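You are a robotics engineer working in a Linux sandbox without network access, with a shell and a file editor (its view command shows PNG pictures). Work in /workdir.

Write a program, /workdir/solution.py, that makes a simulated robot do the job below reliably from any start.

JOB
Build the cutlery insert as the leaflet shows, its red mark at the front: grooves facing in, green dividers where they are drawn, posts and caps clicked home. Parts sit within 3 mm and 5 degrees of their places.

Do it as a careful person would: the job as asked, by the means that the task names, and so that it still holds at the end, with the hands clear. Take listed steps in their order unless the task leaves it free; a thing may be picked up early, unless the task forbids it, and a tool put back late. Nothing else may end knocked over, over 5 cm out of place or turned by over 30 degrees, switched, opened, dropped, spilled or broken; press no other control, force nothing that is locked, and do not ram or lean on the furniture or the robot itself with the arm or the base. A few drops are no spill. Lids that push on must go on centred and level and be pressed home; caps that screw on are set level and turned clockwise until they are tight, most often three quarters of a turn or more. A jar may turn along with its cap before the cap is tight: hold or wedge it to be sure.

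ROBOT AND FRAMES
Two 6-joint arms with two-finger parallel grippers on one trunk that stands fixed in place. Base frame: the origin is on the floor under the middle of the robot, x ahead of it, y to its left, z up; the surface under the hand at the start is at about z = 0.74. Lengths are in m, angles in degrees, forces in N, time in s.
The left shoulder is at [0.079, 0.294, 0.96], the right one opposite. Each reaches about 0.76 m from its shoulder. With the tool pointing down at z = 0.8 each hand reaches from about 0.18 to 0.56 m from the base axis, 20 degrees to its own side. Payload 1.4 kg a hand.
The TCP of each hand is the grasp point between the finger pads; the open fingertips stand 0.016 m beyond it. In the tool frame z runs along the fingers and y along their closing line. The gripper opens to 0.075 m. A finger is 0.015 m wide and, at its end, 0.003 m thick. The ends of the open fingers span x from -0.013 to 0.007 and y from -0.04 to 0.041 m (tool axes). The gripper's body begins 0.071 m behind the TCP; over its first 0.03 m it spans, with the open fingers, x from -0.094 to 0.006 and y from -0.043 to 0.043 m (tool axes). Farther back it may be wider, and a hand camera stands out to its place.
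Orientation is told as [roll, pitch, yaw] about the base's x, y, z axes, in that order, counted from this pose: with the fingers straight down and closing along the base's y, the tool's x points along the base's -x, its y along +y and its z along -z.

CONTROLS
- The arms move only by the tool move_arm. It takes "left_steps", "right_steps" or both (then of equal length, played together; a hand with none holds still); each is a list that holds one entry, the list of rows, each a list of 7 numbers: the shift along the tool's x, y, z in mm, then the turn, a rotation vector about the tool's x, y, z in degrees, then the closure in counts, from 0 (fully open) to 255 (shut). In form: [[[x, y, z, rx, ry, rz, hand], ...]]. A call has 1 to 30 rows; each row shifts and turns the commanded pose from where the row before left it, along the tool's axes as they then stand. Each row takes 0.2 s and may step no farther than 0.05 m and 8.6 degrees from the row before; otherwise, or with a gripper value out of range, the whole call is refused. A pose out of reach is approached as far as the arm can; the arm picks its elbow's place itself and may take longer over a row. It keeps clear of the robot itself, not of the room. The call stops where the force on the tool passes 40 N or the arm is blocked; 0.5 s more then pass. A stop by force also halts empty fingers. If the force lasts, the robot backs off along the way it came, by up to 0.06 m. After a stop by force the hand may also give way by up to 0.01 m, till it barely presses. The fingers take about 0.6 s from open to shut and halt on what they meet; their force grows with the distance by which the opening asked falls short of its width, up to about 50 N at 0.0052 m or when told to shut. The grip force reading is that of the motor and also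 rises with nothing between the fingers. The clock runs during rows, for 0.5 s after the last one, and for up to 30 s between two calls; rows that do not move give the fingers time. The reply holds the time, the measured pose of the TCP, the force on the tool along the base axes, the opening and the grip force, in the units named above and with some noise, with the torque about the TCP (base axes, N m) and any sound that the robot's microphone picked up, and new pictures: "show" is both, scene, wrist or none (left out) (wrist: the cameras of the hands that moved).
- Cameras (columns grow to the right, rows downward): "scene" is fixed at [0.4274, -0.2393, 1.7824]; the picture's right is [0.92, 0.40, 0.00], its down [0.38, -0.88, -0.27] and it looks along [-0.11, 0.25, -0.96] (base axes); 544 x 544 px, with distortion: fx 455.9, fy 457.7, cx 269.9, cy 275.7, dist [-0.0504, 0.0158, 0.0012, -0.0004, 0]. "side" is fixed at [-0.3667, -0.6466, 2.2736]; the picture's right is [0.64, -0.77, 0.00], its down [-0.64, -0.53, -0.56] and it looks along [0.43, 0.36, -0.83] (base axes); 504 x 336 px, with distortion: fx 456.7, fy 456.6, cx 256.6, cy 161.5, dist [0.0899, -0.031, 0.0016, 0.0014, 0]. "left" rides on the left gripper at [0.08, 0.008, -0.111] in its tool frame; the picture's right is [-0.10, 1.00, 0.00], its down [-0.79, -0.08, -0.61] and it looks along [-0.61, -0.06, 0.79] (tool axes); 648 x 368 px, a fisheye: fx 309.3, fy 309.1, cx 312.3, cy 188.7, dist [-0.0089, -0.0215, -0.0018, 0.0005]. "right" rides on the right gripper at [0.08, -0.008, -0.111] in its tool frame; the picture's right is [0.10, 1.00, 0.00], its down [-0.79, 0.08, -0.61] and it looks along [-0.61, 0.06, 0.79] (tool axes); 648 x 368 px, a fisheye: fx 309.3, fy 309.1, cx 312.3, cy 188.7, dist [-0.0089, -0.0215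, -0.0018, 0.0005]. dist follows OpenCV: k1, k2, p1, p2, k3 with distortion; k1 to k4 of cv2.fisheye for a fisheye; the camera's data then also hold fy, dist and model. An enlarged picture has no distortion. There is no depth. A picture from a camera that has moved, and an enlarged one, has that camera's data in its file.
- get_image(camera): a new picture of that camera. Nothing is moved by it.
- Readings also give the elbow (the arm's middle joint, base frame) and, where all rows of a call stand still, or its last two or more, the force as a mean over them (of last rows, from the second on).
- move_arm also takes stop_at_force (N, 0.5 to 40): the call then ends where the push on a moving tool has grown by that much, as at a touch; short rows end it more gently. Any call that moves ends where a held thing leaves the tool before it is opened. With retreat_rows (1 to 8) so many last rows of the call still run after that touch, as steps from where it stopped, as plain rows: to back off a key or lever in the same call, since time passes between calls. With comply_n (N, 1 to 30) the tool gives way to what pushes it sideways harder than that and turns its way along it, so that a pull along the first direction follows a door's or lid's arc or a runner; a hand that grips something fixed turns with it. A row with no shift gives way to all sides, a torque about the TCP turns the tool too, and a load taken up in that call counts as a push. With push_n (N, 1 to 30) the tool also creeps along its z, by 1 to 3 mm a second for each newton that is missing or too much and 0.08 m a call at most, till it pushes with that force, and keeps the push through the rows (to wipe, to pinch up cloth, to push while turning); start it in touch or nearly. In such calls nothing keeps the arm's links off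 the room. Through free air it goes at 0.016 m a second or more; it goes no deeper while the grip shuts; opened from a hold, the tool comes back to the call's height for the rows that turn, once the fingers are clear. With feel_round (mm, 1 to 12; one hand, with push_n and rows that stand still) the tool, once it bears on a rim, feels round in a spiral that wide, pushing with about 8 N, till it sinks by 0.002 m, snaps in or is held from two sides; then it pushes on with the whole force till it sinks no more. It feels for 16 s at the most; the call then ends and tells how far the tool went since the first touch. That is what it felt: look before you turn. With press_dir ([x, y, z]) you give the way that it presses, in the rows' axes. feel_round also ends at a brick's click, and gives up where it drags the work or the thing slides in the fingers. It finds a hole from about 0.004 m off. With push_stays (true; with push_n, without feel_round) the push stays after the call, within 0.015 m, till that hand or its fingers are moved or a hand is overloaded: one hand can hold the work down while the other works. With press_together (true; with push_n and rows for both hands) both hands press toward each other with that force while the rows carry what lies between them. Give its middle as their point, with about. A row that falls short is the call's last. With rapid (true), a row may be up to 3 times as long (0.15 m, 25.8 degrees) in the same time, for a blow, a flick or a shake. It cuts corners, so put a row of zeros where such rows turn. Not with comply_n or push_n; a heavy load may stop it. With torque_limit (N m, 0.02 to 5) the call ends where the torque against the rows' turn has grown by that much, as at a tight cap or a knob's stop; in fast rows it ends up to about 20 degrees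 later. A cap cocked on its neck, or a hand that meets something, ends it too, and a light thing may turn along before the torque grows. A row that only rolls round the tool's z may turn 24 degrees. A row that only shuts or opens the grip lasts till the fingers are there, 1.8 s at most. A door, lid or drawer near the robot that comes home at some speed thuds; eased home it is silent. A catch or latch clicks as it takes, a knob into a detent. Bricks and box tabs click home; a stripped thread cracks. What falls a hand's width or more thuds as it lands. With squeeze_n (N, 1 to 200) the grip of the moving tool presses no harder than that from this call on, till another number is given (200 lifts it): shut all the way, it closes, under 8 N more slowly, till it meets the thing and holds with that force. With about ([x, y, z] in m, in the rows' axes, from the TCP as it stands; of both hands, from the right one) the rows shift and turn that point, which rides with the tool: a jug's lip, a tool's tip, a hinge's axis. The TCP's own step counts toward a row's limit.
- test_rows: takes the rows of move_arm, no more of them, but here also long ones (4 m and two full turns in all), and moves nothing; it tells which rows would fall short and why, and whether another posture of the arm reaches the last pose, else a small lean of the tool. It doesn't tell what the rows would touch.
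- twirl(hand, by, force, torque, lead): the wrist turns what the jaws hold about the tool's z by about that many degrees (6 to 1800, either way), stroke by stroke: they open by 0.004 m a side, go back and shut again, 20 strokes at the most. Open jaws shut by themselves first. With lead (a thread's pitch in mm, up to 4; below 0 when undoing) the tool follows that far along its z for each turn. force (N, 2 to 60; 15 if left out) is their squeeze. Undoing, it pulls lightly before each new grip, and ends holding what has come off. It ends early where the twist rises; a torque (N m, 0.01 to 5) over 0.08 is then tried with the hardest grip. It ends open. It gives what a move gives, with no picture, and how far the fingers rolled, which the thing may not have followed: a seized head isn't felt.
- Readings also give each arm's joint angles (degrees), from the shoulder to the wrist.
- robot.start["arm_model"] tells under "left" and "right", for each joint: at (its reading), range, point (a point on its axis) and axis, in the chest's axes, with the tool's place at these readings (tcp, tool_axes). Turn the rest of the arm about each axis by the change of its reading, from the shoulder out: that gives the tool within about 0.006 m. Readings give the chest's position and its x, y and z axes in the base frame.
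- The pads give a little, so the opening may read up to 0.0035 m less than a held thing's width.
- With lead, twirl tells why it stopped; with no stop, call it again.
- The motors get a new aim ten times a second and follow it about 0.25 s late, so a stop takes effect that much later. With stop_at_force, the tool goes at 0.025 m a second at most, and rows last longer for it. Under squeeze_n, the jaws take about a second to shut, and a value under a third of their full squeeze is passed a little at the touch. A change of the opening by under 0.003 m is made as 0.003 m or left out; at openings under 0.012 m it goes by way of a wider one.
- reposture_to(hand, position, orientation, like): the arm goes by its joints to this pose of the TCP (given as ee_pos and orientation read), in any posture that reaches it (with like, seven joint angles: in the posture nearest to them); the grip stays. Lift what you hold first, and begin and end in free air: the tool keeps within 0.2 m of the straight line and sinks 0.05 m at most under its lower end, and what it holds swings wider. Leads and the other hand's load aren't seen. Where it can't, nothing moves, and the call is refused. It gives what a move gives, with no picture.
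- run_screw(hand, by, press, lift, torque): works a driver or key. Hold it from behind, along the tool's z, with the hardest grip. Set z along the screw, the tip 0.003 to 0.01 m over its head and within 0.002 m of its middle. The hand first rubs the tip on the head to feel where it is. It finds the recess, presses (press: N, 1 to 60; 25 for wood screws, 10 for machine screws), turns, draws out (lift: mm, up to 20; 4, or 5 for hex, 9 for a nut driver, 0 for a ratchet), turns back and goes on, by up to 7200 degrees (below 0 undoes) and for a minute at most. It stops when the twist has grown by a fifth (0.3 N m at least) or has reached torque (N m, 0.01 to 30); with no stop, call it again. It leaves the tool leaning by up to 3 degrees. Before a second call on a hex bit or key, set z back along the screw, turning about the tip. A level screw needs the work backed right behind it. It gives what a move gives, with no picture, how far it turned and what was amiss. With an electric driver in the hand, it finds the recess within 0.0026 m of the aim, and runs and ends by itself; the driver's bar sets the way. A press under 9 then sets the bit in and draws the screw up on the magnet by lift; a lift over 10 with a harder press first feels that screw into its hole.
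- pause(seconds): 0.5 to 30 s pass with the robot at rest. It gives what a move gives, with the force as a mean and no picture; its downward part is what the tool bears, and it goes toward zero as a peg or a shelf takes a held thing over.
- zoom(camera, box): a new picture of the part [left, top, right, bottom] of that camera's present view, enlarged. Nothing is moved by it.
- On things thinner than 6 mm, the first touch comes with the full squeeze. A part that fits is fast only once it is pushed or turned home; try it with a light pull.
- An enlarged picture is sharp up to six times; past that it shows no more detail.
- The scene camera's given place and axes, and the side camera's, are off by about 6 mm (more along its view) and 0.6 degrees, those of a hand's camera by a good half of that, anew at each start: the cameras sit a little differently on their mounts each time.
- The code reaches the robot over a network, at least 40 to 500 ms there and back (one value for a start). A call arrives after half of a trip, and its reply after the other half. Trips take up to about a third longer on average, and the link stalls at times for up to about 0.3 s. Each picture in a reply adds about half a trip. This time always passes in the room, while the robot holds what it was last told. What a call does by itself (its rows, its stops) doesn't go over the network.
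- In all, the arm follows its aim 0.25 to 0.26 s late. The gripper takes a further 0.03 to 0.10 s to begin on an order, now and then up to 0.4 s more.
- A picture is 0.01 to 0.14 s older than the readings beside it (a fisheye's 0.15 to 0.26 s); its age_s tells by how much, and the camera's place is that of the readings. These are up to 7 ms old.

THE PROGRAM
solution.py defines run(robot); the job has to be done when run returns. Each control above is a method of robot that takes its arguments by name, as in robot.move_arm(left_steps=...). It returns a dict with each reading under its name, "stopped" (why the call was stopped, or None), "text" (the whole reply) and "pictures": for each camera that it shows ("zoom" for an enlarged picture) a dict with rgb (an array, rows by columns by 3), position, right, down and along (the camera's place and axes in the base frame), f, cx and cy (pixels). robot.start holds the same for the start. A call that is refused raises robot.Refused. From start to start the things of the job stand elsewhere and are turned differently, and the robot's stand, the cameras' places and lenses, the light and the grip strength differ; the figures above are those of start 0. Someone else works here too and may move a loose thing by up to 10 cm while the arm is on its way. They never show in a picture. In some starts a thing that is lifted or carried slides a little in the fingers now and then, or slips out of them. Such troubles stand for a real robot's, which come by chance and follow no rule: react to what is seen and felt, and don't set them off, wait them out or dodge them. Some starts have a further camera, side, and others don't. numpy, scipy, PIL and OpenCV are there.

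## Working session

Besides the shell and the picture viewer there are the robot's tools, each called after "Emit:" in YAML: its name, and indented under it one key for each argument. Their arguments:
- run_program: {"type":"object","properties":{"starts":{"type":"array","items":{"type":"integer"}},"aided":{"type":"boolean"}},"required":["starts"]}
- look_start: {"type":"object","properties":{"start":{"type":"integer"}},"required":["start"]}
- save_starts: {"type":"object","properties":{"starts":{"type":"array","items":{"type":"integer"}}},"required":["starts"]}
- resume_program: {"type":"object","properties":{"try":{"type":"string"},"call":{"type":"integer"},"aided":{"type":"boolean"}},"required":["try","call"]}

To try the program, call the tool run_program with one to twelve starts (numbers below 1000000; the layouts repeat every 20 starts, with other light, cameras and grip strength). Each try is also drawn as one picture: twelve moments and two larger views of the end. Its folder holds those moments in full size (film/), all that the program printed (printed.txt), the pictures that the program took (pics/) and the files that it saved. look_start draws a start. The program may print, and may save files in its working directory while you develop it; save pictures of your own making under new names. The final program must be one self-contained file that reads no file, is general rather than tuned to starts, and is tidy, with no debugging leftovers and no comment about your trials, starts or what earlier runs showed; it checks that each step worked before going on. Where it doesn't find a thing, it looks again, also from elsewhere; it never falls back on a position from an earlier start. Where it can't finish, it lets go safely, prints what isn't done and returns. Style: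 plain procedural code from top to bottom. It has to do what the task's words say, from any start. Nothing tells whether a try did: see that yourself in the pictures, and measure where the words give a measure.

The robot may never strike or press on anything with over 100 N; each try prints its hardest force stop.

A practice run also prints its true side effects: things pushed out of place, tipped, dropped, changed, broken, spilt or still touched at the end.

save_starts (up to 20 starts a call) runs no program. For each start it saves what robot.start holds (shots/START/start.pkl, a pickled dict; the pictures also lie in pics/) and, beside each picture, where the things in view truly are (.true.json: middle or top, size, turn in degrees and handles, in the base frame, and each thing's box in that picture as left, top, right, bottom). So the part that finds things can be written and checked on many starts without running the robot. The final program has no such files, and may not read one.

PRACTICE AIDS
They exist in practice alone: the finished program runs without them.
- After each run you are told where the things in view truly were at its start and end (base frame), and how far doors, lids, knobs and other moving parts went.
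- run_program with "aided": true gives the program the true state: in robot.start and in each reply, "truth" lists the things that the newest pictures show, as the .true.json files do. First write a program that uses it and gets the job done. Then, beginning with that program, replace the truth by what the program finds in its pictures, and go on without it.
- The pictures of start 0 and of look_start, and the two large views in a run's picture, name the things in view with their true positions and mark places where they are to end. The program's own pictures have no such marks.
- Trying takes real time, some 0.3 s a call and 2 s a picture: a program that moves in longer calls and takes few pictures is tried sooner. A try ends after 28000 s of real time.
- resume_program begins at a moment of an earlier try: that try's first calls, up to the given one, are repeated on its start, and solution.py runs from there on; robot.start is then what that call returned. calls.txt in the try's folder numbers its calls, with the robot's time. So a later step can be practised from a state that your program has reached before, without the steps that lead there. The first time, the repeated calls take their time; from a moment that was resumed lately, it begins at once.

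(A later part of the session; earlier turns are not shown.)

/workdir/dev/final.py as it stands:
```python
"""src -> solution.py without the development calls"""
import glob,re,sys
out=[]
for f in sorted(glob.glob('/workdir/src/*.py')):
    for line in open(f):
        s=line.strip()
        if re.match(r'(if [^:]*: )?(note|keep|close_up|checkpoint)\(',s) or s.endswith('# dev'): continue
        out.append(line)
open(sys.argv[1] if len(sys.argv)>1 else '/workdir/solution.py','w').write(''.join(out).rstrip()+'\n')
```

```bash
cd /workdir; cp solution.py /tmp/dev_build.py; python3 dev/final.py; wc -l solution.py; awk 'length>120' solution.py | wc -l; python3 -c "import solution"; sed -n 1,420p solution.py
```

```text
1931 solution.py
0
"""Builds the cutlery insert as its leaflet shows.

The drawn edges of the kit's parts are fitted to the pictures: this finds the kit, tells where each hand truly is,
and shows how a part lies in the fingers and whether it has gone home. The job itself is at the end of the file.

Everything is reckoned in the kit's frame: its origin lies under the middle of the base plate, on the board, with x
away from the robot and z up. Lengths are in metres, joint angles in degrees. A doubt is a covariance or a spread.
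"""
from collections import Counter
from contextlib import suppress
from functools import lru_cache
from itertools import islice, product
from operator import itemgetter
from random import Random
from types import SimpleNamespace

import cv2
import numpy as np
from numpy.linalg import inv, norm
from scipy.spatial.transform import Rotation

MM = 0.001
DEG = np.pi / 180
first = itemgetter(0)
world = SimpleNamespace(setbacks=0, busy=None)


class Trouble(Exception):
    """A step that could not be done."""


def amended(record, **changes):
    return SimpleNamespace(**dict(vars(record), **changes))


# ---------------------------------------------------------------- frames

def turn(axis, degrees):
    """Rotation matrices about the x, y or z axis."""
    return Rotation.from_rotvec(np.multiply.outer(degrees, np.eye(3)['xyz'.index(axis)]) * DEG).as_matrix()


def pose(position=(0, 0, 0), rotation=np.eye(3)):
    """One 4 x 4 frame, or an array of them."""
    position, rotation = np.asarray(position, float), np.asarray(rotation)
    frame = np.zeros(np.broadcast_shapes(position.shape[:-1], rotation.shape[:-2]) + (4, 4))
    frame[..., :3, :3], frame[..., :3, 3], frame[..., 3, 3] = rotation, position, 1
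    return frame


def twist(six):
    """The frame for a shift and a rotation vector."""
    return pose(six[..., :3], Rotation.from_rotvec(six[..., 3:]).as_matrix())


def untwist(frame):
    return np.r_[frame[:3, 3], Rotation.from_matrix(frame[:3, :3]).as_rotvec()]


def offset(goal, now):
    """Shift and turn from one frame to another, along the kit's axes."""
    return np.r_[goal[:3, 3] - now[:3, 3], Rotation.from_matrix(goal[:3, :3] @ now[:3, :3].T).as_rotvec()]


def apply(frame, points):
    return np.asarray(points) @ frame[:3, :3].T + frame[:3, 3]


def carried(doubt, frame):
    """The doubt of a twist about a frame, as that of a twist about the origin."""
    rotation = frame[:3, :3]
    adjoint = np.block([[rotation, np.cross(frame[:3, 3], rotation.T).T], [np.zeros((3, 3)), rotation]])
    return adjoint @ doubt @ adjoint.T


def raised(frame, height):
    return pose((0, 0, height)) @ frame


def spread(x, y, z, roll, pitch, yaw):
    """Six sizes given in millimetres and degrees."""
    return np.array([x * MM, y * MM, z * MM, roll * DEG, pitch * DEG, yaw * DEG])


# ---------------------------------------------------------------- shapes (drawn in millimetres)

def rectangle(x0, x1, y0, y1):
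    (x0, x1), (y0, y1) = sorted((x0, x1)), sorted((y0, y1))
    return np.array([[x0, y0], [x1, y0], [x1, y1], [x0, y1]], float)


def square(half):
    return rectangle(-half, half, -half, half)


def circle(radius):
    angles = np.arange(20) * np.pi / 10
    return radius * 1.008 * np.c_[np.cos(angles), np.sin(angles)]


def level(outline, z):
    return np.c_[outline, np.full(len(outline), z)] * MM


def rim(outline, z):
    """The edges round an outline at one height."""
    return np.stack([level(outline, z), np.roll(level(outline, z), -1, 0)], 1)


def uprights(outline, z0, z1):
    return np.stack([level(outline, z0), level(outline, z1)], 1)


def solid(outline, z0, z1, upper=None):
    """The six outward planes of a block between two rectangles."""
    low, high = level(outline, z0), level(outline if upper is None else upper, z1)
    sides = np.cross(np.roll(low, -1, 0) - low, high - low)
    normals = np.r_[sides / norm(sides, axis=1, keepdims=True), [[0, 0, -1], [0, 0, 1]]]
    return np.c_[normals, -(normals * np.r_[low, low[:1], high[:1]]).sum(1)]


def dots(edges, spacing):
    """Points along edges."""
    return np.concatenate([np.linspace(a, b, int(norm(b - a) / spacing) + 2) for a, b in edges])


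def shape(edges, solids, outline, z0, z1, marks=None):
    """What is seen of a part (edges), what it hides (solids), the room that it takes (hull, dots) and the
    edges that tell which way round it is (marks)."""
    frame = np.concatenate([rim(outline, z0), rim(outline, z1), uprights(outline, z0, z1)])
    return SimpleNamespace(edges=np.concatenate(edges), solids=np.array(solids), hull=solid(outline, z0, z1),
                           dots=dots(frame, 10 * MM), half=outline.max(0) * MM, top=z1 * MM, marks=marks,
                           middle=np.array((0, 0, (z0 + z1) / 2)) * MM)


def slab(length, thickness, bevel, grooves=(), groove_width=0, groove_depth=0, faces=()):
    """A wall or divider, 50 high, that runs along x; its origin is the middle of its lower edge."""
    def outline(inset):
        x, y, gap = length / 2 - inset, thickness / 2 - inset, groove_width / 2 + inset
        floor = thickness / 2 - groove_depth
        points = []
        for s in (-1, 1):
            points.append([s * x, s * y])
            for at in sorted(grooves if s in faces else (), reverse=s > 0):
                points += [[at + s * gap, s * y], [at + s * gap, s * floor],
                           [at - s * gap, s * floor], [at - s * gap, s * y]]
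            points.append([-s * x, s * y])
        return np.array(points)

    x, y = length / 2, thickness / 2
    cuts = [-x] + [at + s * groove_width / 2 for at in grooves for s in (-1, 1)] + [x]
    solids = [solid(rectangle(-x, x, -y + groove_depth * (-1 in faces), y - groove_depth * (1 in faces)), 2.2, 47.8)]
    for a, b in zip(cuts[::2], cuts[1::2]):
        solids += [solid(rectangle(a, b, -y, y), 2.2, 47.8),
                   solid(rectangle(a + bevel, b - bevel, bevel - y, y - bevel), 0, 50)]
    edges = [rim(outline(bevel), 50), rim(outline(0), 47.8), uprights(outline(0), 2.2, 47.8), rim(outline(bevel), 0)]
    marks = np.array([edge for edge in np.concatenate(edges)
                      if abs(edge[:, 0]).max() < (x - 10) * MM and np.ptp(edge[:, 0]) < 0.015])
    return shape(edges, solids, rectangle(-x, x, -y, y), 0, 50, marks)


def post():
    """A corner post; its origin is the middle of the shoulder above its peg."""
    edges = [rim(square(7.2), 50), rim(square(3.7), -9), uprights(square(5), -6.8, 0)]
    solids = [solid(square(half), z0, z1) for half, z0, z1 in ((7.2, 0, 50), (3.2, 50, 57), (5, -6.8, 0), (3.7, -9, 0))]
    for sx, sy in product((-1, 1), repeat=2):
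        column = rectangle(5.3 * sx, 13 * sx, 5.3 * sy, 13 * sy)
        tip = rectangle(6.25 * sx, 12.05 * sx, 6.25 * sy, 12.05 * sy)
        edges += [rim(tip, 50), rim(column, 47.8), uprights(column, 0, 47.8), rim(column, 0)]
        solids += [solid(column, 0, 47.8), solid(tip, 0, 50)]
    return shape(edges, solids, square(13), -9, 57, np.concatenate(edges[1:3] + edges[3::4] + [rim(circle(3.5), 57)]))


def cap():
    corners = ((13.5, 3.6), (12.1, 7), (9.9, 9.9), (7, 12.1), (3.6, 13.5))
    solids = [solid(rectangle(-x, x, -y, y), 0, 10.4) for x, y in corners]
    return shape([rim(circle(14), 0), rim(circle(14), 10.4)], solids, square(14), 0, 12, rim(circle(5.5)[::2], 0))


def plate():
    outline = rectangle(-122, 122, -152, 152)
    holes = [rim(square(5.3) + (108 * sx, 138 * sy), 10) for sx, sy in product((-1, 1), repeat=2)]
    return shape([rim(outline, 10)] + holes, [solid(outline, 0, 10)], outline, 0, 10)


def finger(side, opening):
    """Cross-sections of a finger in the tool's frame, from its root to its tip."""
    inner = side * opening / 2
    return [(rectangle(x, 7, inner, inner + side * thickness), z)
            for x, thickness, z in ((-98, 32, -70), (-98, 30, -56), (-57, 24, -42), (-29, 10, -10), (-9, 3, 16))]


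def hand_blocks(opening):
    """The fingers, the gripper's body, the wrist and the camera, each as two cross-sections."""
    blocks = [pair for side in (-1, 1) for pair in zip(finger(side, opening), finger(side, opening)[1:])]
    for outline, z0, z1 in ((rectangle(-96, 8, -44, 44), -101, -70), (rectangle(-80, -8, -36, 36), -200, -101),
                            (rectangle(-10, 80, -14, 14), -132, -116), (rectangle(72, 104, -24, 24), -138, -106)):
        blocks.append(((outline, z0), (outline, z1)))
    return blocks


def hand_solids(opening):
    return [solid(low, z0, z1, high) for (low, z0), (high, z1) in hand_blocks(opening)]


SHAPES = {
    'plate': plate(),
    'post': post(),
    'cap': cap(),
    'long wall': slab(261, 10, 0.95, (-69, 0, 69), 10.6, 4, (1,)),
    'short wall': slab(201, 10, 0.95, (-52, 0, 52), 6.6, 3, (1,)),
    'pale divider': slab(213, 10, 0.95, (-52, 0, 52), 6.6, 3, (-1, 1)),
    'green divider': slab(64, 6, 0.6),
}
COUNTS = {'post': 4, 'long wall': 2, 'short wall': 2, 'pale divider': 3, 'green divider': 5, 'cap': 4}
CLICKING = ('post', 'cap')
LINK_SOLIDS = {1: solid(rectangle(-45, 45, -55, 55), -45, 310), 2: solid(rectangle(-45, 290, -50, 50), -45, 105),
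               3: solid(rectangle(-50, 50, -50, 50), -110, 45)}


def spot(x, y, z=0, yaw=0):
    return pose(np.array([x, y, z]) * MM, turn('z', yaw))


RACKS = {
    'post': [spot(-105 + 62 * i, 192, 10) for i in range(4)],
    'long wall': [spot(30, 321), spot(30, 362)],
    'short wall': [spot(0, 239), spot(0, 280)],
    'pale divider': [spot(0, y) for y in (-280, -321, -362)],
    'green divider': [spot(-110 + 45 * i, -212, 0, 90) for i in range(5)],
}


LEAFLET = pose((0.222, 0, 0), turn('y', -60))
FURNITURE = [solid(rectangle(-900, 900, -900, 900), -200, -12),  # table
             solid(rectangle(-140, 193, -386, 386), -40, 0),  # board
             solid(rectangle(-121, 97, 178, 206), -40, 10),  # the posts' rack
             solid(rectangle(-20, 300, -260, 260), -200, 0) @ inv(LEAFLET)]
PEG_ROWS = [solid(rectangle(*row), 0, 14) for row in (
    (-86, -62, 226, 375), (68, 84, 226, 293), (122, 138, 308, 375), (-121, 81, -198, -182), (-121, 81, -242, -226),
    (-86, -70, -375, -266), (70, 86, -375, -266))]
BUILT_INSERT = solid(rectangle(-126, 126, -156, 156), 0, 75)
ROBOT_STAND = solid(rectangle(-300, 194, -470, 470), 0, 860)


def place_for(frame, entry=0, turns=(0,), final=False, leans=(0,)):
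    """Where a part can go: it meets its slot or hole this much higher, and may be turned by any of the turns."""
    return SimpleNamespace(frame=frame, entry=entry * MM, turns=turns, final=final, leans=leans)


def new_part(kind, frame, entry=0):
    """A part with its pose, the slack of that pose, and its home: the place where it last stood."""
    slack = {'plate': np.zeros(6), 'post': spread(0.8, 0.8, 0.4, 0.7, 0.7, 1),
             'cap': spread(2, 2, 0.4, 0.3, 0.3, 0.3)}.get(kind, spread(0.8, 0.8, 0.4, 0.7, 0.2, 0.3))
    return SimpleNamespace(kind=kind, shape=SHAPES[kind], pose=frame, slack=slack, home=place_for(frame, entry),
                           fallen=False, clicked=False, done=False)


# ---------------------------------------------------------------- the arms' geometry

SIDE = {'left': 1, 'right': -1}
DOWN = np.diag([-1., 1, -1])
UPPER_ARM, FOREARM, WRIST, TOOL = 0.264, (0.245, 0.06), 0.074, (0.044, 0, 0.1663)
LIMITS = np.array([[-148, -88, 2, -88, 2, -118], [173, 118, 175, 88, 178, 118]])
STIFFNESS = np.array([80, 80, 80, 10, 10, 10]) * DEG
FRICTION = np.array([0.25, 0.95, 0.6, 0.55, 0.55, 0.5])
SCATTER = spread(0.5, 0.5, 0.5, 0.12, 0.12, 0.12)


def links(hand, q):
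    """The frames of the six links and of the tool, in the robot's frame."""
    s = SIDE[hand]
    frame, frames = np.eye(4), []
    for shift, axis, angle in (((0.06, 0.3 * s, 0.96), 'z', -s * q[0]), ((0.02, 0, 0), 'y', q[1]),
                               ((0, 0, UPPER_ARM), 'y', q[2] - 90), ((FOREARM[0], 0, FOREARM[1]), 'y', q[3] - 90),
                               ((0, 0, -WRIST), 'x', s * (q[4] - 90)), ((0, 0, 0), 'z', s * q[5])):
        frame = frame @ pose(shift, turn(axis, angle))
        frames.append(frame)
    return np.array(frames + [frame @ pose(DOWN @ TOOL, DOWN)])


def jacobian(hand, frames, point):
    """Shift and turn of a point of the tool for a degree of each joint."""
    s = SIDE[hand]
    axes = frames[range(6), :3, [2, 1, 1, 1, 0, 2]] * np.array([-s, 1, 1, 1, s, s])[:, None]
    return np.c_[np.cross(axes, point - frames[:6, :3, 3]), axes].T * DEG


def solve_joints(hand, tools):
    """Joint angles for tool frames in the robot's frame; the elbow is straight where they are out of reach."""
    s = SIDE[hand]
    x, y, z = np.moveaxis(tools[..., :3, :3], -1, 0)
    wrist = tools[..., :3, 3] - tools[..., :3, :3] @ TOOL - (0.06, 0.3 * s, 0.96)
    heading = np.arctan2(wrist[..., 1], wrist[..., 0])
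    ahead = np.stack([np.cos(heading), np.sin(heading), 0 * heading], -1)
    lean = np.arctan2((z * ahead).sum(-1), -z[..., 2])
    q5 = 90 + s * np.arcsin(np.clip(np.cross(ahead, z)[..., 2], -1, 1)) / DEG
    axis5 = ahead * np.cos(lean)[..., None] + np.multiply.outer(np.sin(lean), (0, 0, 1))
    q6 = s * np.arctan2(-(y * axis5).sum(-1), -(x * axis5).sum(-1)) / DEG
    out = (wrist * ahead).sum(-1) - 0.02 - WRIST * np.sin(lean)
    up = wrist[..., 2] + WRIST * np.cos(lean)
    a, b = UPPER_ARM, norm(FOREARM)
    bend = np.arccos(np.clip((out ** 2 + up ** 2 - a * a - b * b) / (2 * a * b), -1, 1))
    q2 = (np.arctan2(out, up) - np.arctan2(b * np.sin(bend), a + b * np.cos(bend))) / DEG
    q3 = (bend + np.arctan2(FOREARM[1], FOREARM[0])) / DEG
    return np.stack([-s * heading / DEG, q2, q3, 180 - lean / DEG - q2 - q3, q5, q6], -1)


def joint_room(q):
    """Degrees left to the nearest joint limit or to a nearly straight elbow."""
    return np.minimum(np.minimum(q - LIMITS[0], LIMITS[1] - q).min(-1), q[..., 2] - 28)


def read_tool(reply, hand):
    rotation = Rotation.from_euler('xyz', reply[hand + '_orientation'], degrees=True).as_matrix()
    return pose(reply[hand + '_ee_pos'], rotation @ DOWN)


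def read_joints(reply, hand):
    """The rounded joint readings, made finer with those of the tool and the elbow."""
    q = np.delete(reply[hand + '_joint angles'], 2).astype(float)
    frames = links(hand, q)
    weight = 1 / spread(0.1, 0.1, 0.1, 0.045, 0.045, 0.045)
    slopes = np.r_[jacobian(hand, frames, frames[6, :3, 3]) * weight[:, None],
                   jacobian(hand, frames, frames[2, :3, 3])[:3] * [1, 1, 0, 0, 0, 0] / (0.2 * MM), np.eye(6) / 0.035]
    misses = np.r_[offset(read_tool(reply, hand), frames[6]) * weight,
                   (reply[hand + '_elbow'] - frames[2, :3, 3]) / (0.2 * MM), np.zeros(6)]
    return q + np.linalg.lstsq(slopes, misses, rcond=None)[0]


# ---------------------------------------------------------------- where a hand truly is
# A Kalman filter learns each arm's errors from its camera's views of the kit. They come in sixes: the place of the
# arm's base, its joints' zeros, their sag under load, their play, the camera's mount, and a rest that holds only near
# the present posture.

BASE, ZEROS, SAG, PLAY, MOUNT, LOCAL = (slice(start, start + 6) for start in range(0, 36, 6))
LOCAL_SPREAD = spread(0.7, 0.7, 0.7, 0.15, 0.15, 0.15)
ERROR_SPREAD = np.r_[spread(12, 12, 8, 0.4, 0.4, 1), [1.5, 1.5, 1.5, 2, 2, 2], [0, 0.15, 0.15, 0.7, 1.5, 0],
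                     [0.06, 0, 0, 0.15, 0.15, 0.15], spread(0.7, 0.7, 0.7, 0.4, 0.4, 0.4), LOCAL_SPREAD]
FIRST_PLAY = 0.12


def new_arm(hand, start):
    """An arm with its joint readings (q), its commanded pose (aim), its errors and the part that it holds."""
    tool = read_tool(start, hand)
    errors = np.zeros(36)
    errors[PLAY][0] = FIRST_PLAY
    return SimpleNamespace(hand=hand, q=read_joints(start, hand), aim=tool, slack=np.zeros(6),
                           lead=np.array([-FRICTION, FRICTION]), closure=0, opening=start[hand + '_grip_width'],
                           mount=inv(tool) @ camera_frame(start['pictures'][hand]), errors=errors,
                           doubt=np.diag(ERROR_SPREAD ** 2), part=None, held=None, width=0)


def weight_torques(hand, q):
    """Rough torques of the arm's own weight on its joints."""
    frames = links(hand, q)
    at = frames[:, :3, 3]
    masses = ((1.2, 2, (at[1] + at[2]) / 2), (1.0, 3, (at[2] + at[3]) / 2), (0.45, 4, at[4]),
              (0.9, 6, apply(frames[6], (-0.044, 0, -0.11))))
    return sum(-9.81 * mass * jacobian(hand, frames, point)[2] / DEG * (np.arange(6) < joints)
               for mass, joints, point in masses)


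def joint_errors(arm, errors, torques):
    """By how much each joint stands beside its reading."""
    resting = np.where(abs(torques) > 0.1, np.sign(torques), arm.slack)
    return errors[ZEROS] + errors[SAG] * torques + errors[PLAY] * resting


def true_tool(arm, q=None, errors=None, torques=None):
    """The tool's frame in the kit's frame."""
    q = arm.q if q is None else q
    errors = arm.errors if errors is None else errors
    torques = weight_torques(arm.hand, q) if torques is None else torques
    tool = links(arm.hand, q + joint_errors(arm, errors, torques))[6]
    return twist(errors[BASE]) @ world.base @ tool @ twist(errors[LOCAL])


def true_camera(arm, errors=None, torques=None):
    errors = arm.errors if errors is None else errors
    return true_tool(arm, None, errors, torques) @ twist(errors[MOUNT]) @ arm.mount


def camera_slopes(arm):
    """How the camera's frame depends on each error."""
    torques = weight_torques(arm.hand, arm.q)
    back = inv(true_camera(arm, None, torques))
    changes = [untwist(back @ true_camera(arm, arm.errors + step, torques)) for step in np.eye(36) * 1e-5]
    return np.array(changes).T / 1e-5


def learn_camera(arm, seen, doubt):
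    """Takes in where the camera was seen to be."""
    before = arm.errors
    for _ in range(2):
        slopes = camera_slopes(arm)
        gain = arm.doubt @ slopes.T @ inv(slopes @ arm.doubt @ slopes.T + doubt)
        arm.errors = before + gain @ (untwist(inv(true_camera(arm)) @ seen) + slopes @ (arm.errors - before))
    arm.doubt = arm.doubt - gain @ slopes @ arm.doubt
    arm.doubt = (arm.doubt + arm.doubt.T) / 2


def joints_for(arm, tools):
    """The joint readings at which the tool is truly at these frames."""
    tools = inv(twist(arm.errors[BASE]) @ world.base) @ tools @ inv(twist(arm.errors[LOCAL]))
    q = solve_joints(arm.hand, tools)
    near = q if q.ndim == 1 else arm.q
    return q - joint_errors(arm, arm.errors, weight_torques(arm.hand, near - arm.errors[ZEROS]))


def shoulder(arm):
    return apply(twist(arm.errors[BASE]) @ world.base, (0.06, 0.3 * SIDE[arm.hand], 0.96))


def take_readings(reply):
    """Takes in the reply to a move: the joints, the fingers and the sound of a click."""
    world.reply = reply
    if world.busy and any(sound in reply['text'] for sound in ('snap', 'click')):
        world.busy.clicked = True
    for arm in world.arms.values():
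```

```bash
cd /workdir; sed -n 420,900p solution.py
```

```text
    for arm in world.arms.values():
        q = read_joints(reply, arm.hand)
        arm.slack = np.clip(arm.slack - (q - arm.q) / FIRST_PLAY * (abs(q - arm.q) > 0.03), -1, 1)
        kept = np.ones(36)
        kept[LOCAL] = np.exp(-norm(q - arm.q) / 25)
        arm.errors = arm.errors * kept
        arm.doubt = arm.doubt * np.outer(kept, kept) + np.diag((1 - kept ** 2) * ERROR_SPREAD ** 2)
        arm.q, arm.opening = q, reply[arm.hand + '_grip_width']
        if arm.part:
            arm.part.pose = true_tool(arm) @ arm.held


# ---------------------------------------------------------------- fitting the parts' edges to pictures

def camera_frame(picture):
    return pose(picture['position'], np.c_[picture['right'], picture['down'], picture['along']])


def to_pixels(picture, points):
    """Where points of the camera's frame appear."""
    flat = points[..., :2] / np.maximum(points[..., 2:], 0.01)
    if picture.get('model') == 'fisheye':
        size = norm(flat, axis=-1, keepdims=True) + 1e-9
        flat = flat * np.arctan(size) / size
    return flat * picture['f'] + (picture['cx'], picture['cy'])


def enlarge(camera, frame, points):
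    """A new, enlarged picture of the part of a camera's view that holds these points."""
    whole = world.cameras[camera]
    size = np.array(whole['rgb'].shape[1::-1])
    pixels = np.clip(to_pixels(whole, apply(inv(frame), points)), 0, size)
    half = np.maximum(np.ptp(pixels, axis=0) / 2 + 4, size[0] / 12)
    middle = np.clip((pixels.min(0) + pixels.max(0)) / 2, np.minimum(half, size / 2), np.maximum(size - half, size / 2))
    box = np.r_[np.maximum(middle - half, 0), np.minimum(middle + half, size)]
    picture = world.robot.zoom(camera=camera, box=[int(v) for v in box])['pictures']['zoom']
    light = np.log(picture['rgb'].astype(np.float32) + 14)
    red, green, blue = np.moveaxis(light, 2, 0)
    tone = np.dstack([light.mean(2), 1.2 * (red - blue), 1.5 * (green - (red + blue) / 2)])
    return SimpleNamespace(picture=picture, frame=frame, tone=cv2.GaussianBlur(tone, (0, 0), 0.7), maps={}, known=False,
                           size=np.array(tone.shape[1::-1]), robot=robot_solids())


def robot_solids():
    """The blocks of both arms and hands, which hide what lies behind them."""
    solids = []
    for arm in world.arms.values():
        tool = true_tool(arm)
        frames = tool @ inv(links(arm.hand, arm.q)[6]) @ links(arm.hand, arm.q)
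        solids += [planes @ inv(frames[link]) for link, planes in LINK_SOLIDS.items()]
        solids += [(planes - (0, 0, 0, 1.4 * MM)) @ inv(tool) for planes in hand_solids(arm.opening / MM + 2)]
    return np.array(solids)


def hidden(eye, points, solids):
    """Which points a solid hides from the eye."""
    result = np.zeros(len(points), bool)
    for planes in solids:
        start = planes[:, :3] @ eye + planes[:, 3] + 0.4 * MM
        if start.max() < 8 * MM:
            continue  # the camera's own housing
        end = planes[:, :3] @ points.T + planes[:, 3:] + 0.4 * MM
        some = np.flatnonzero((end[start > 0] < 0).all(0) & ~result)
        start, end = start[:, None], end[:, some]
        crossing = start / np.where(start == end, 1e-9, start - end)
        result[some] = np.where(start > 0, crossing, 0).max(0) < np.where(end > 0, crossing, 1).min(0)
    return result


def visible_edges(view, parts, shift):
    """Short pieces of the parts' edges that the view should show once they are shifted, and whose they are."""
    to_camera = inv(view.frame) @ shift
    edges = np.concatenate([apply(part.pose, part.shape.edges) for part in parts])
    depth = np.maximum(apply(to_camera, edges)[..., 2].mean(1), 0.06)
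    lengths = norm(edges[:, 1] - edges[:, 0], axis=1) * view.picture['f'] / depth
    counts = np.clip(np.round(lengths / 14), 1, 60).astype(int)
    edge = np.repeat(np.arange(len(edges)), counts)
    rank = np.arange(len(edge)) - np.repeat(np.cumsum(counts) - counts, counts)
    share = np.c_[rank + 0.1, rank + 0.9] / counts[edge, None]
    pieces = edges[edge, :1] + share[..., None] * (edges[edge, 1:] - edges[edge, :1])
    seen = apply(to_camera, pieces)
    pixels = to_pixels(view.picture, seen)
    shown = ((seen[..., 2] > 0.03).all(1) & ((pixels > 4) & (pixels < view.size - 5)).all((1, 2))
             & (norm(pixels[:, 1] - pixels[:, 0], axis=1) > 2.5))
    others = [part for part in world.parts if all(part is not one for one in parts)]
    solids = np.concatenate([part.shape.solids @ inv(part.pose) for part in parts]
                            + [part.shape.solids @ inv(part.pose) @ shift for part in others] + [view.robot @ shift])
    shown[shown] = ~hidden(inv(to_camera)[:3, 3], pieces[shown].reshape(-1, 3), solids).reshape(-1, 2).any(1)
    return pieces[shown], np.repeat(np.arange(len(parts)), [len(part.shape.edges) for part in parts])[edge[shown]]


def edge_geometry(view, pieces, pivot):
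    """The pieces' ends and normals in the picture, and how a twist about the pivot moves them across."""
    seen = apply(inv(view.frame), pieces)
    ends = to_pixels(view.picture, seen)
    along = ends[:, 1] - ends[:, 0]
    normals = along[:, ::-1] * (1, -1) / norm(along, axis=1, keepdims=True)
    middle, pivot = seen.mean(1), inv(view.frame) @ pivot
    slope = np.c_[normals, -(normals * middle[:, :2]).sum(1) / middle[:, 2]] * view.picture['f'] / middle[:, 2:]
    return ends, normals, np.c_[slope @ pivot[:3, :3], np.cross(middle - pivot[:3, 3], slope) @ pivot[:3, :3]]


def edge_nearness(view, blur):
    """For twelve directions, how near each pixel is to an edge of that direction."""
    if not view.maps:
        tone = cv2.GaussianBlur(view.tone, (0, 0), 0.8)
        gx, gy = cv2.Sobel(tone, cv2.CV_32F, 1, 0) / 4, cv2.Sobel(tone, cv2.CV_32F, 0, 1) / 4
        xx, yy, xy = (gx * gx).sum(2), (gy * gy).sum(2), (gx * gy).sum(2)
        angle, size = np.arctan2(2 * xy, xx - yy) / 2, np.sqrt(xx + yy) * 1000
        found = cv2.Canny((size * np.cos(angle)).astype(np.int16), (size * np.sin(angle)).astype(np.int16),
                          35, 70, L2gradient=True) > 255 * view.known
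        blanks = [~found | (abs(np.sin(angle - way * np.pi / 12)) > 0.27) for way in range(12)]
        view.maps[0] = np.array([cv2.distanceTransform(blank.astype(np.uint8), cv2.DIST_L2, 3) for blank in blanks])
    if blur not in view.maps:
        near = np.array([m - 0.7 * cv2.blur(m, (61, 61)) for m in np.exp(-0.5 * (view.maps[0] / blur) ** 2)])
        near[:, [0, -1]] = near[:, :, [0, -1]] = 0
        view.maps[blur] = near
    return view.maps[blur]


def search(views, parts, pivot, doubt, count=2000):
    """Coarse-to-fine search for the twist about the pivot that puts the parts on the views' edges."""
    random = np.random.default_rng(0)
    samples, slopes = [], []
    for view in views:
        pieces = random.permutation(visible_edges(view, parts, np.eye(4))[0])[:300 // len(views)]
        _, normals, slope = edge_geometry(view, pieces, pivot)
        ways = np.round(np.arctan2(normals[:, 1], normals[:, 0]) / np.pi * 12).astype(np.int32) % 12
        samples.append((view, apply(inv(pivot), pieces.mean(1)).T.astype(np.float32), ways))
        slopes.append(slope)
    slopes = np.concatenate(slopes)
    if len(slopes) < 12:
        return np.zeros(6), 0
    stiffness, prior = slopes.T @ slopes / len(slopes), inv(doubt)

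    def score(twists, blur):
        total = 0
        for view, points, ways in samples:
            frames = (inv(view.frame) @ pivot @ twist(twists)).astype(np.float32)
            seen = frames[:, :3, :3] @ points + frames[:, :3, 3:]
            scale = view.picture['f'] / np.maximum(seen[:, 2], 0.01)
            columns = np.clip(seen[:, 0] * scale + (view.picture['cx'] + 0.5), 0, view.size[0] - 1).astype(np.int32)
            rows = np.clip(seen[:, 1] * scale + (view.picture['cy'] + 0.5), 0, view.size[1] - 1).astype(np.int32)
            total = total + edge_nearness(view, blur)[ways, rows, columns].sum(1)
        return total / len(slopes) - 0.002 * (twists @ prior * twists).sum(1)

    twists = random.multivariate_normal(np.zeros(6), doubt * 1.5, count * 3)
    twists[0] = 0
    reach = np.sqrt(np.trace(stiffness @ doubt))
    for blur in [b for b in (20, 12, 8, 8, 5, 5, 3, 3, 2, 2) if b <= max(reach / 1.5, 3)]:
        twists = twists[np.argsort(-score(twists, blur))[:600]]
        best = []
        while len(twists) and len(best) < 20:
            best.append(twists[0])
            apart = twists - twists[0]
            twists = twists[(apart @ stiffness * apart).sum(1) > (blur / 2) ** 2]
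        scatter = inv(stiffness * 7.4 / blur ** 2 + prior * 3)
        steps = random.multivariate_normal(np.zeros(6), scatter, (count // len(best), len(best)))
        twists = np.r_[best, (steps + best).reshape(-1, 6)]
    scores = score(twists, 2)
    return twists[scores.argmax()], scores.max()


def edge_peaks(view, ends, normals):
    """Offsets and strengths of the edges that the picture shows across each piece."""
    steps = np.arange(-9, 9.01, 0.5)
    grid = (ends[:, None, :1] + np.linspace(0, 1, 7)[:, None, None] * (ends[:, None, 1:] - ends[:, None, :1])
            + steps[:, None] * normals[:, None, None]).reshape(len(ends), -1, 2).astype(np.float32)
    tones = cv2.remap(view.tone, grid[..., 0], grid[..., 1], cv2.INTER_LINEAR, borderMode=cv2.BORDER_REPLICATE)
    tones = tones.reshape(len(ends), 7, -1, 3).mean(1)
    change = norm(tones[:, 4:] - tones[:, :-4], axis=2)
    a, b, c = change[:, :-2], change[:, 1:-1], change[:, 2:]
    peak = (b > a) & (b >= c) & (b > 0.025)
    return peak * (steps[3:-3] + 0.25 * (a - c) / np.minimum(a - 2 * b + c, -1e-9)), peak * b / (b + 0.08)


def align(views, parts, pivot, doubt):
    """Fits the parts to the views as one body in which each has its slack. Gives their shift, its doubt and a score."""
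    six, score = search(views, parts, pivot, doubt)
    shift, found = pivot @ twist(six) @ inv(pivot), []
    for view in views:
        pieces, owners = visible_edges(view, parts, shift)
        if len(pieces):
            ends, normals, slopes = edge_geometry(view, apply(shift, pieces), pivot)
            found.append((owners, slopes, *edge_peaks(view, ends, normals)))
    if not score or not found:
        return np.eye(4), doubt, 0
    owners, slopes, offsets, strengths = (np.concatenate(column) for column in zip(*found))
    belongs = owners == np.arange(len(parts))[:, None]
    slack = np.array([carried(np.diag(part.slack ** 2), inv(pivot) @ part.pose) for part in parts]) * (len(parts) > 1)
    prior, step, own = inv(doubt), np.zeros(6), np.zeros((len(parts), 6))
    for width in np.repeat((2.5, 1.5, 1.0, 0.7), 6):
        expected = (slopes * (step + own)[owners]).sum(1, keepdims=True)
        weights = strengths * np.exp(-0.5 * ((offsets - expected) / width) ** 2)
        weights /= weights.sum(1, keepdims=True) + 0.15
        hold = (belongs * weights.sum(1))[:, None] * slopes.T @ slopes
        pull = ((belongs * (weights * offsets).sum(1)) @ slopes)[..., None]
        soft = inv(np.eye(6) + hold @ slack)
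        stiffness = (soft @ hold).sum(0) + prior
        step = np.linalg.solve(stiffness, (soft @ pull).sum(0)[:, 0] - prior @ six)
        own = (slack @ soft @ (pull - hold @ step[:, None]))[..., 0]
    return pivot @ twist(step) @ twist(six) @ inv(pivot), inv(stiffness), score


# ---------------------------------------------------------------- moving

def other(arm):
    return world.arms['left' if arm.hand == 'right' else 'right']


def holder():
    """The arm that holds a part, or None."""
    return next((arm for arm in world.arms.values() if arm.part), None)


def rows_needed(step):
    return int(max(norm(step[:3]) / 0.048, norm(step[3:]) / (8.3 * DEG))) + 1


def send(arm, aims, rest=0):
    """Commands the arm through these joint angles, then lets it rest for some rows."""
    rows = []
    for q in aims:
        goal = links(arm.hand, np.clip(q, LIMITS[0] + (1, 1, 19, 1, 1, 1), LIMITS[1] - 1))[6]
        for left in range(rows_needed(untwist(inv(arm.aim) @ goal)), 0, -1):
            step = untwist(inv(arm.aim) @ goal) / left
            if norm(step[:3]) < 0.2 * MM:
                step[2] -= 0.4 * MM  # the robot leaves out rows that hardly move
            arm.aim = arm.aim @ twist(step)
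            rows.append([*(step[:3] / MM).tolist(), *(step[3:] / DEG).tolist(), arm.closure])
    rows += [[0, 0, 0, 0, 0, 0, arm.closure]] * rest
    for start in range(0, len(rows), 30):
        try:
            reply = world.robot.move_arm(**{arm.hand + '_steps': [rows[start:start + 30]]})
        except world.robot.Refused as refusal:
            reply = dict(world.reply, stopped=str(refusal), text='')
        take_readings(reply)
        if reply['stopped'] or 'out of reach' in reply['text']:
            rest_here()
            raise Trouble(f"the {arm.hand} arm was stopped: {reply['stopped'] or 'out of reach'}")


def rest_here():
    """Makes the poses that the arms have got to their commands; a stop of one arm resets those of both."""
    for hand, arm in world.arms.items():
        arm.aim = read_tool(world.reply, hand)
        at, angles, joints = (list(world.reply[hand + key]) for key in ('_ee_pos', '_orientation', '_joint angles'))
        with suppress(world.robot.Refused):
            take_readings(world.robot.reposture_to(hand=hand, position=at, orientation=angles, like=joints))


def follow(arm, path, free=True):
    """Moves through these joint readings, leading each joint by as much as its friction holds it back."""
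    ways, aims, last = np.zeros(6), [], arm.q
    for q in path:
        ways = np.where(abs(q - last) > 0.01, np.sign(q - last), ways)
        aims.append(q + arm.lead.mean(0) + ways * (arm.lead[1] - arm.lead[0]) / 2)
        last = q
    send(arm, aims, rest=1)
    if free:
        arm.lead += 0.35 * (last - arm.q) * np.array([ways < 0, ways > 0])
        usual = np.array([-FRICTION, FRICTION])
        arm.lead = np.clip(arm.lead, usual - 1.3 * FRICTION, usual + 1.3 * FRICTION)


def glide(arm, goal, stride=0.012, free=True):
    """Moves the tool along a straight line."""
    now = true_tool(arm)
    step = untwist(inv(now) @ goal)
    count = int(max(norm(step[:3]) / stride, norm(step[3:]) / (4 * DEG))) + 1
    follow(arm, [joints_for(arm, now @ twist(step * (i + 1) / count)) for i in range(count)], free)


def point_slopes(arm, point):
    """Shift and turn of a point of the tool along the kit's axes, for a degree of each joint."""
    frames = links(arm.hand, arm.q)
    into_kit = true_tool(arm)[:3, :3] @ frames[6, :3, :3].T
    return np.kron(np.eye(2), into_kit) @ jacobian(arm.hand, frames, apply(frames[6], point))


def nudge(arm, point, error, weights):
    """One small correction, made with those joints that promise the least scatter."""
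    slopes, error = weights @ point_slopes(arm, point), weights @ error
    noise = np.c_[inv(point_slopes(arm, np.zeros(3))) * SCATTER, np.diag([0.15, 0.1, 0.1, 0.1, 0.06, 0.06])]
    options = []
    for used in list(product((0, 1), repeat=6))[1:]:
        some = slopes * used
        change = np.linalg.solve(some.T @ some + 0.5 * np.eye(6), some.T @ error)
        options.append((((some @ change - error) ** 4).sum() + 0.25 * norm(some @ noise) ** 2, change))
    follow(arm, [arm.q + min(options, key=first)[1]])


def steer(arm, goal, held, weights, tries=12):
    """Brings a frame that rides on the tool to its goal, until no weighted error is over one or something is in
    the way. Tells whether it was there already."""
    worst = []
    for attempt in range(tries):
        error = offset(goal, true_tool(arm) @ held)
        worst.append(abs(weights @ error).max())
        if worst[-1] < 1 + 0.05 * attempt:
            return attempt == 0
        if attempt > 1 and min(worst[-3:]) > max(4, 0.9 * max(worst[-3:])):
            break
        nudge(arm, held[:3, 3], error, weights)
    rest_here()
    return False


def set_fingers(arm, opening):
    """Opens the fingers to so many millimetres, or shuts them with 0."""
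    arm.closure = int(np.clip(round(255 * (1 - opening / 75)), 0, 255))
    send(arm, [], rest=3)


@lru_cache
def hand_dots(opening):
    """Points along the edges of a hand whose fingers are so many millimetres apart."""
    edges = [edge for (low, z0), (high, z1) in hand_blocks(opening)
             for edge in (*rim(low, z0), *rim(high, z1), *np.stack([level(low, z0), level(high, z1)], 1))]
    return np.unique(dots(edges, 12 * MM).round(4), axis=0)


def gaps(frames, points, hulls):
    """For each frame, the least distance from points that ride on it to the hulls."""
    points = frames[:, :3, :3] @ points.T + frames[:, :3, 3:]
    return np.min([(planes[:, :3] @ points + planes[:, 3:]).max(1).min(1) for planes in hulls], axis=0)


def clearance(tools, points, leave_out, hulls=()):
    """For each tool frame, the least distance from points of the tool to anything else."""
    parts = [part.shape.hull @ inv(part.pose) for part in world.parts if part is not leave_out]
    return gaps(tools, points, [*hulls, *parts, *FURNITURE, *PEG_ROWS, ROBOT_STAND @ inv(world.base)])


def drawn_in(arm, q, height):
    """Joint readings with the tool this much higher, and nearer to the shoulder if the reach needs it."""
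    tool = true_tool(arm, q)
    inward = shoulder(arm) - tool[:3, 3]
    inward = inward * (1, 1, 0) / norm(inward[:2])
    options = joints_for(arm, pose(np.outer(np.r_[0:0.1:0.01, 0:-0.12:-0.01], inward)) @ raised(tool, height))
    return options[np.argmax(joint_room(options) > 2)] if height else q


def joint_path(arm, corners):
    """Rows from corner to corner in joint space, easing in and out."""
    path = []
    for a, b in zip(corners, corners[1:]):
        length = norm(links(arm.hand, a)[6, :3, 3] - links(arm.hand, b)[6, :3, 3])
        count = int(max(length / 0.025, abs(b - a).max() / 4.5) + 1.9)
        path += [a + (b - a) * (1 - np.cos(np.pi * (i + 1) / count)) / 2 for i in range(count) if abs(b - a).max() > 0]
    return path


def travel(arm, goal):
    """Moves through free air to these joint readings, going higher where something is in the way."""
    points = hand_dots(round(arm.opening / MM))
    if arm.part:
        points = np.r_[points, apply(arm.held, arm.part.shape.dots)]
    other_hand = solid(rectangle(-100, 105, -70, 70), -200, 16) @ inv(true_tool(other(arm)))
    options = []
    for rise, fall in sorted(product((0, 0.03, 0.06, 0.1), repeat=2), key=sum):
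        path = joint_path(arm, [arm.q, drawn_in(arm, arm.q, rise), drawn_in(arm, goal, fall), goal])
        tools = np.array([true_tool(arm, q) for q in [arm.q] + path])
        room = clearance(tools, points, arm.part, [other_hand])
        wanted = [room[end] - 0.002 + 0.15 * norm(tools[:, :3, 3] - tools[end, :3, 3], axis=1) for end in (0, -1)]
        options.append(((np.minimum(np.minimum(*wanted), 0.02) - room).max(), path))
        if options[-1][0] <= 0:
            break
    lacking, path = min(options, key=first)
    if lacking > 0.012:
        raise Trouble(f'the {arm.hand} arm finds no free way')
    follow(arm, path)


# ---------------------------------------------------------------- looking

OUT_OF_VIEW = np.array([-60., 0, 95, 70, 90, 0])
GOOD_FIT = 0.25


def box_corners(frame, x, y, z):
    return apply(frame, np.array(list(product(x, y, z))))


def standing_parts():
    return [part for part in world.parts if all(part is not arm.part for arm in world.arms.values())]


def find_kit():
    """Finds the kit in the scene camera's picture; this ties the kit's frame to the robot's."""
    for arm in world.arms.values():
        follow(arm, joint_path(arm, [arm.q, OUT_OF_VIEW]))
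    given, best = camera_frame(world.cameras['scene']), (0, None)
    for x, y in product((0.46, 0.36, 0.56), (0, 0.12, -0.12)):
        world.base = inv(pose((x, y, 0.752)))
        view = enlarge('scene', world.base @ given, box_corners(np.eye(4), (-0.24, 0.24), (-0.42, 0.42), (0,)))
        for doubt in (spread(55, 45, 10, 0.4, 0.4, 3), spread(8, 8, 12, 0.5, 0.5, 1)):
            shift, _, score = align([view], world.parts, np.eye(4), np.diag(doubt ** 2))
            view.frame = inv(shift) @ view.frame
        best = max(best, (score, view.frame), key=first)
        if score > 0.35:
            break
    if best[0] < GOOD_FIT:
        raise Trouble('the kit is not to be seen')
    world.scene = best[1]
    kit, eye = given @ inv(world.scene), given[:3, 3]
    origin = eye + (kit[:3, 3] - eye) * (0.752 - eye[2]) / (kit[2, 3] - eye[2])
    world.base = inv(pose(origin, turn('z', np.arctan2(kit[1, 0], kit[0, 0]) / DEG)))


def place_camera(arm, view, widen):
    """Learns from a view of the kit where that hand truly is. Tells whether the view pinned it down."""
    arm.doubt[LOCAL, LOCAL] += np.diag(spread(0.2, 0.2, 0.2, 0.05, 0.05, 0.05) ** 2)
    slopes = camera_slopes(arm)
    shift, doubt, score = align([view], standing_parts(), view.frame, slopes @ arm.doubt @ slopes.T * widen)
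    if score > GOOD_FIT:
        learn_camera(arm, inv(shift) @ view.frame, doubt + np.diag(spread(0.05, 0.05, 0.05, 0.015, 0.015, 0.015) ** 2))
    return score > GOOD_FIT and np.diag(doubt)[:3].max() < (0.8 * MM) ** 2


def look(arm, points=None):
    """A picture from a hand's camera, of these points or of what is near the fingers, fitted to the kit."""
    frame = true_camera(arm)
    view = enlarge(arm.hand, frame, apply(frame, [(-0.6, -0.53, 1), (0.6, 0.17, 1)]) if points is None else points)
    if not place_camera(arm, view, 2):
        frame = true_camera(arm)
        place_camera(arm, enlarge(arm.hand, frame, apply(frame, [(-1.3, -0.7, 1), (1.3, 0.5, 1)])), 4)
    view.frame, view.robot = true_camera(arm), robot_solids()
    if arm.part:
        arm.part.pose = true_tool(arm) @ arm.held
    return view


def tool_frame(position, yaw=0, tilt=0):
    """A tool frame with the fingers down, turned about the vertical and tilted about their closing line."""
    return pose(position, turn('z', yaw) @ turn('y', -np.asarray(tilt)) @ DOWN)


def watch_post(arm):
    """Joint readings at which the hand is out of the other's way and its camera sees the plate from the side."""
    s = SIDE[arm.hand]
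    x, height, tilt = (v.ravel() for v in np.meshgrid((-0.12, -0.08, -0.04, 0), (0.26, 0.23, 0.2), (42, 38)))
    q = joints_for(arm, tool_frame(np.c_[x, 0 * x + 0.3 * s, height], -s * np.arctan2(0.3, -x) / DEG, tilt))
    return q[np.argmax(np.minimum(joint_room(q), 5))]


PLATE_ROOM = box_corners(np.eye(4), (-0.14, 0.14), (-0.17, 0.17), (0, 0.11))


def watch(arm):
    """Brings a hand to its post beside the kit and takes a look from there."""
    if norm(arm.q - watch_post(arm)) > 12:
        travel(arm, watch_post(arm))
    return look(arm, PLATE_ROOM)


def fit_fingertips(arm, view):
    """How far the open fingertips lie from where the view should show them, and how well they fit."""
    outline = np.array([[(7, 6.1, -9.5), (7, 1.5, 15.5)], [(5, 0.2, 16.5), (-8, 0.2, 16.5)],
                        [(-10, 0.2, 15.2), (-27, 0.3, -7)]])
    edges = np.concatenate([(outline * MM + (0, arm.opening / 2, 0)) * (1, side, 1) for side in (-1, 1)])
    view.robot = view.robot[:0]
    tool = view.frame @ inv(arm.mount)
    fingers = SimpleNamespace(pose=tool, slack=np.zeros(6), shape=SimpleNamespace(edges=edges, solids=view.robot))
    shift, _, score = align([view], [fingers], view.frame, np.diag(spread(3, 3, 4.5, 0.01, 0.01, 0.01) ** 2))
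    return (inv(tool) @ shift @ tool)[:3, 3], score


def measure_fingertips(arm):
    """Corrects the camera's place on the hand from a picture of the open fingertips over the white plate."""
    for yaw in (25, 5, 45):
        travel(arm, joints_for(arm, tool_frame((-0.07, 0.06 * SIDE[arm.hand], 0.08), -yaw * SIDE[arm.hand], 15)))
        tips = box_corners(true_tool(arm), (-0.03, 0.025), (-0.055, 0.055), (0, 0.02))
        error, score = fit_fingertips(arm, enlarge(arm.hand, true_tool(arm) @ arm.mount, tips))
        if score > 0.6:
            arm.mount = pose(-error) @ arm.mount
            arm.errors[MOUNT][:3] = arm.doubt[MOUNT, :] = arm.doubt[:, MOUNT] = 0
            arm.doubt[MOUNT, MOUNT] = np.diag(spread(0.5, 0.5, 0.5, 0.4, 0.4, 0.4) ** 2)
            arm.doubt[LOCAL, LOCAL] += np.diag(spread(3, 3, 3, 0.3, 0.3, 0.3) ** 2)
            return
```

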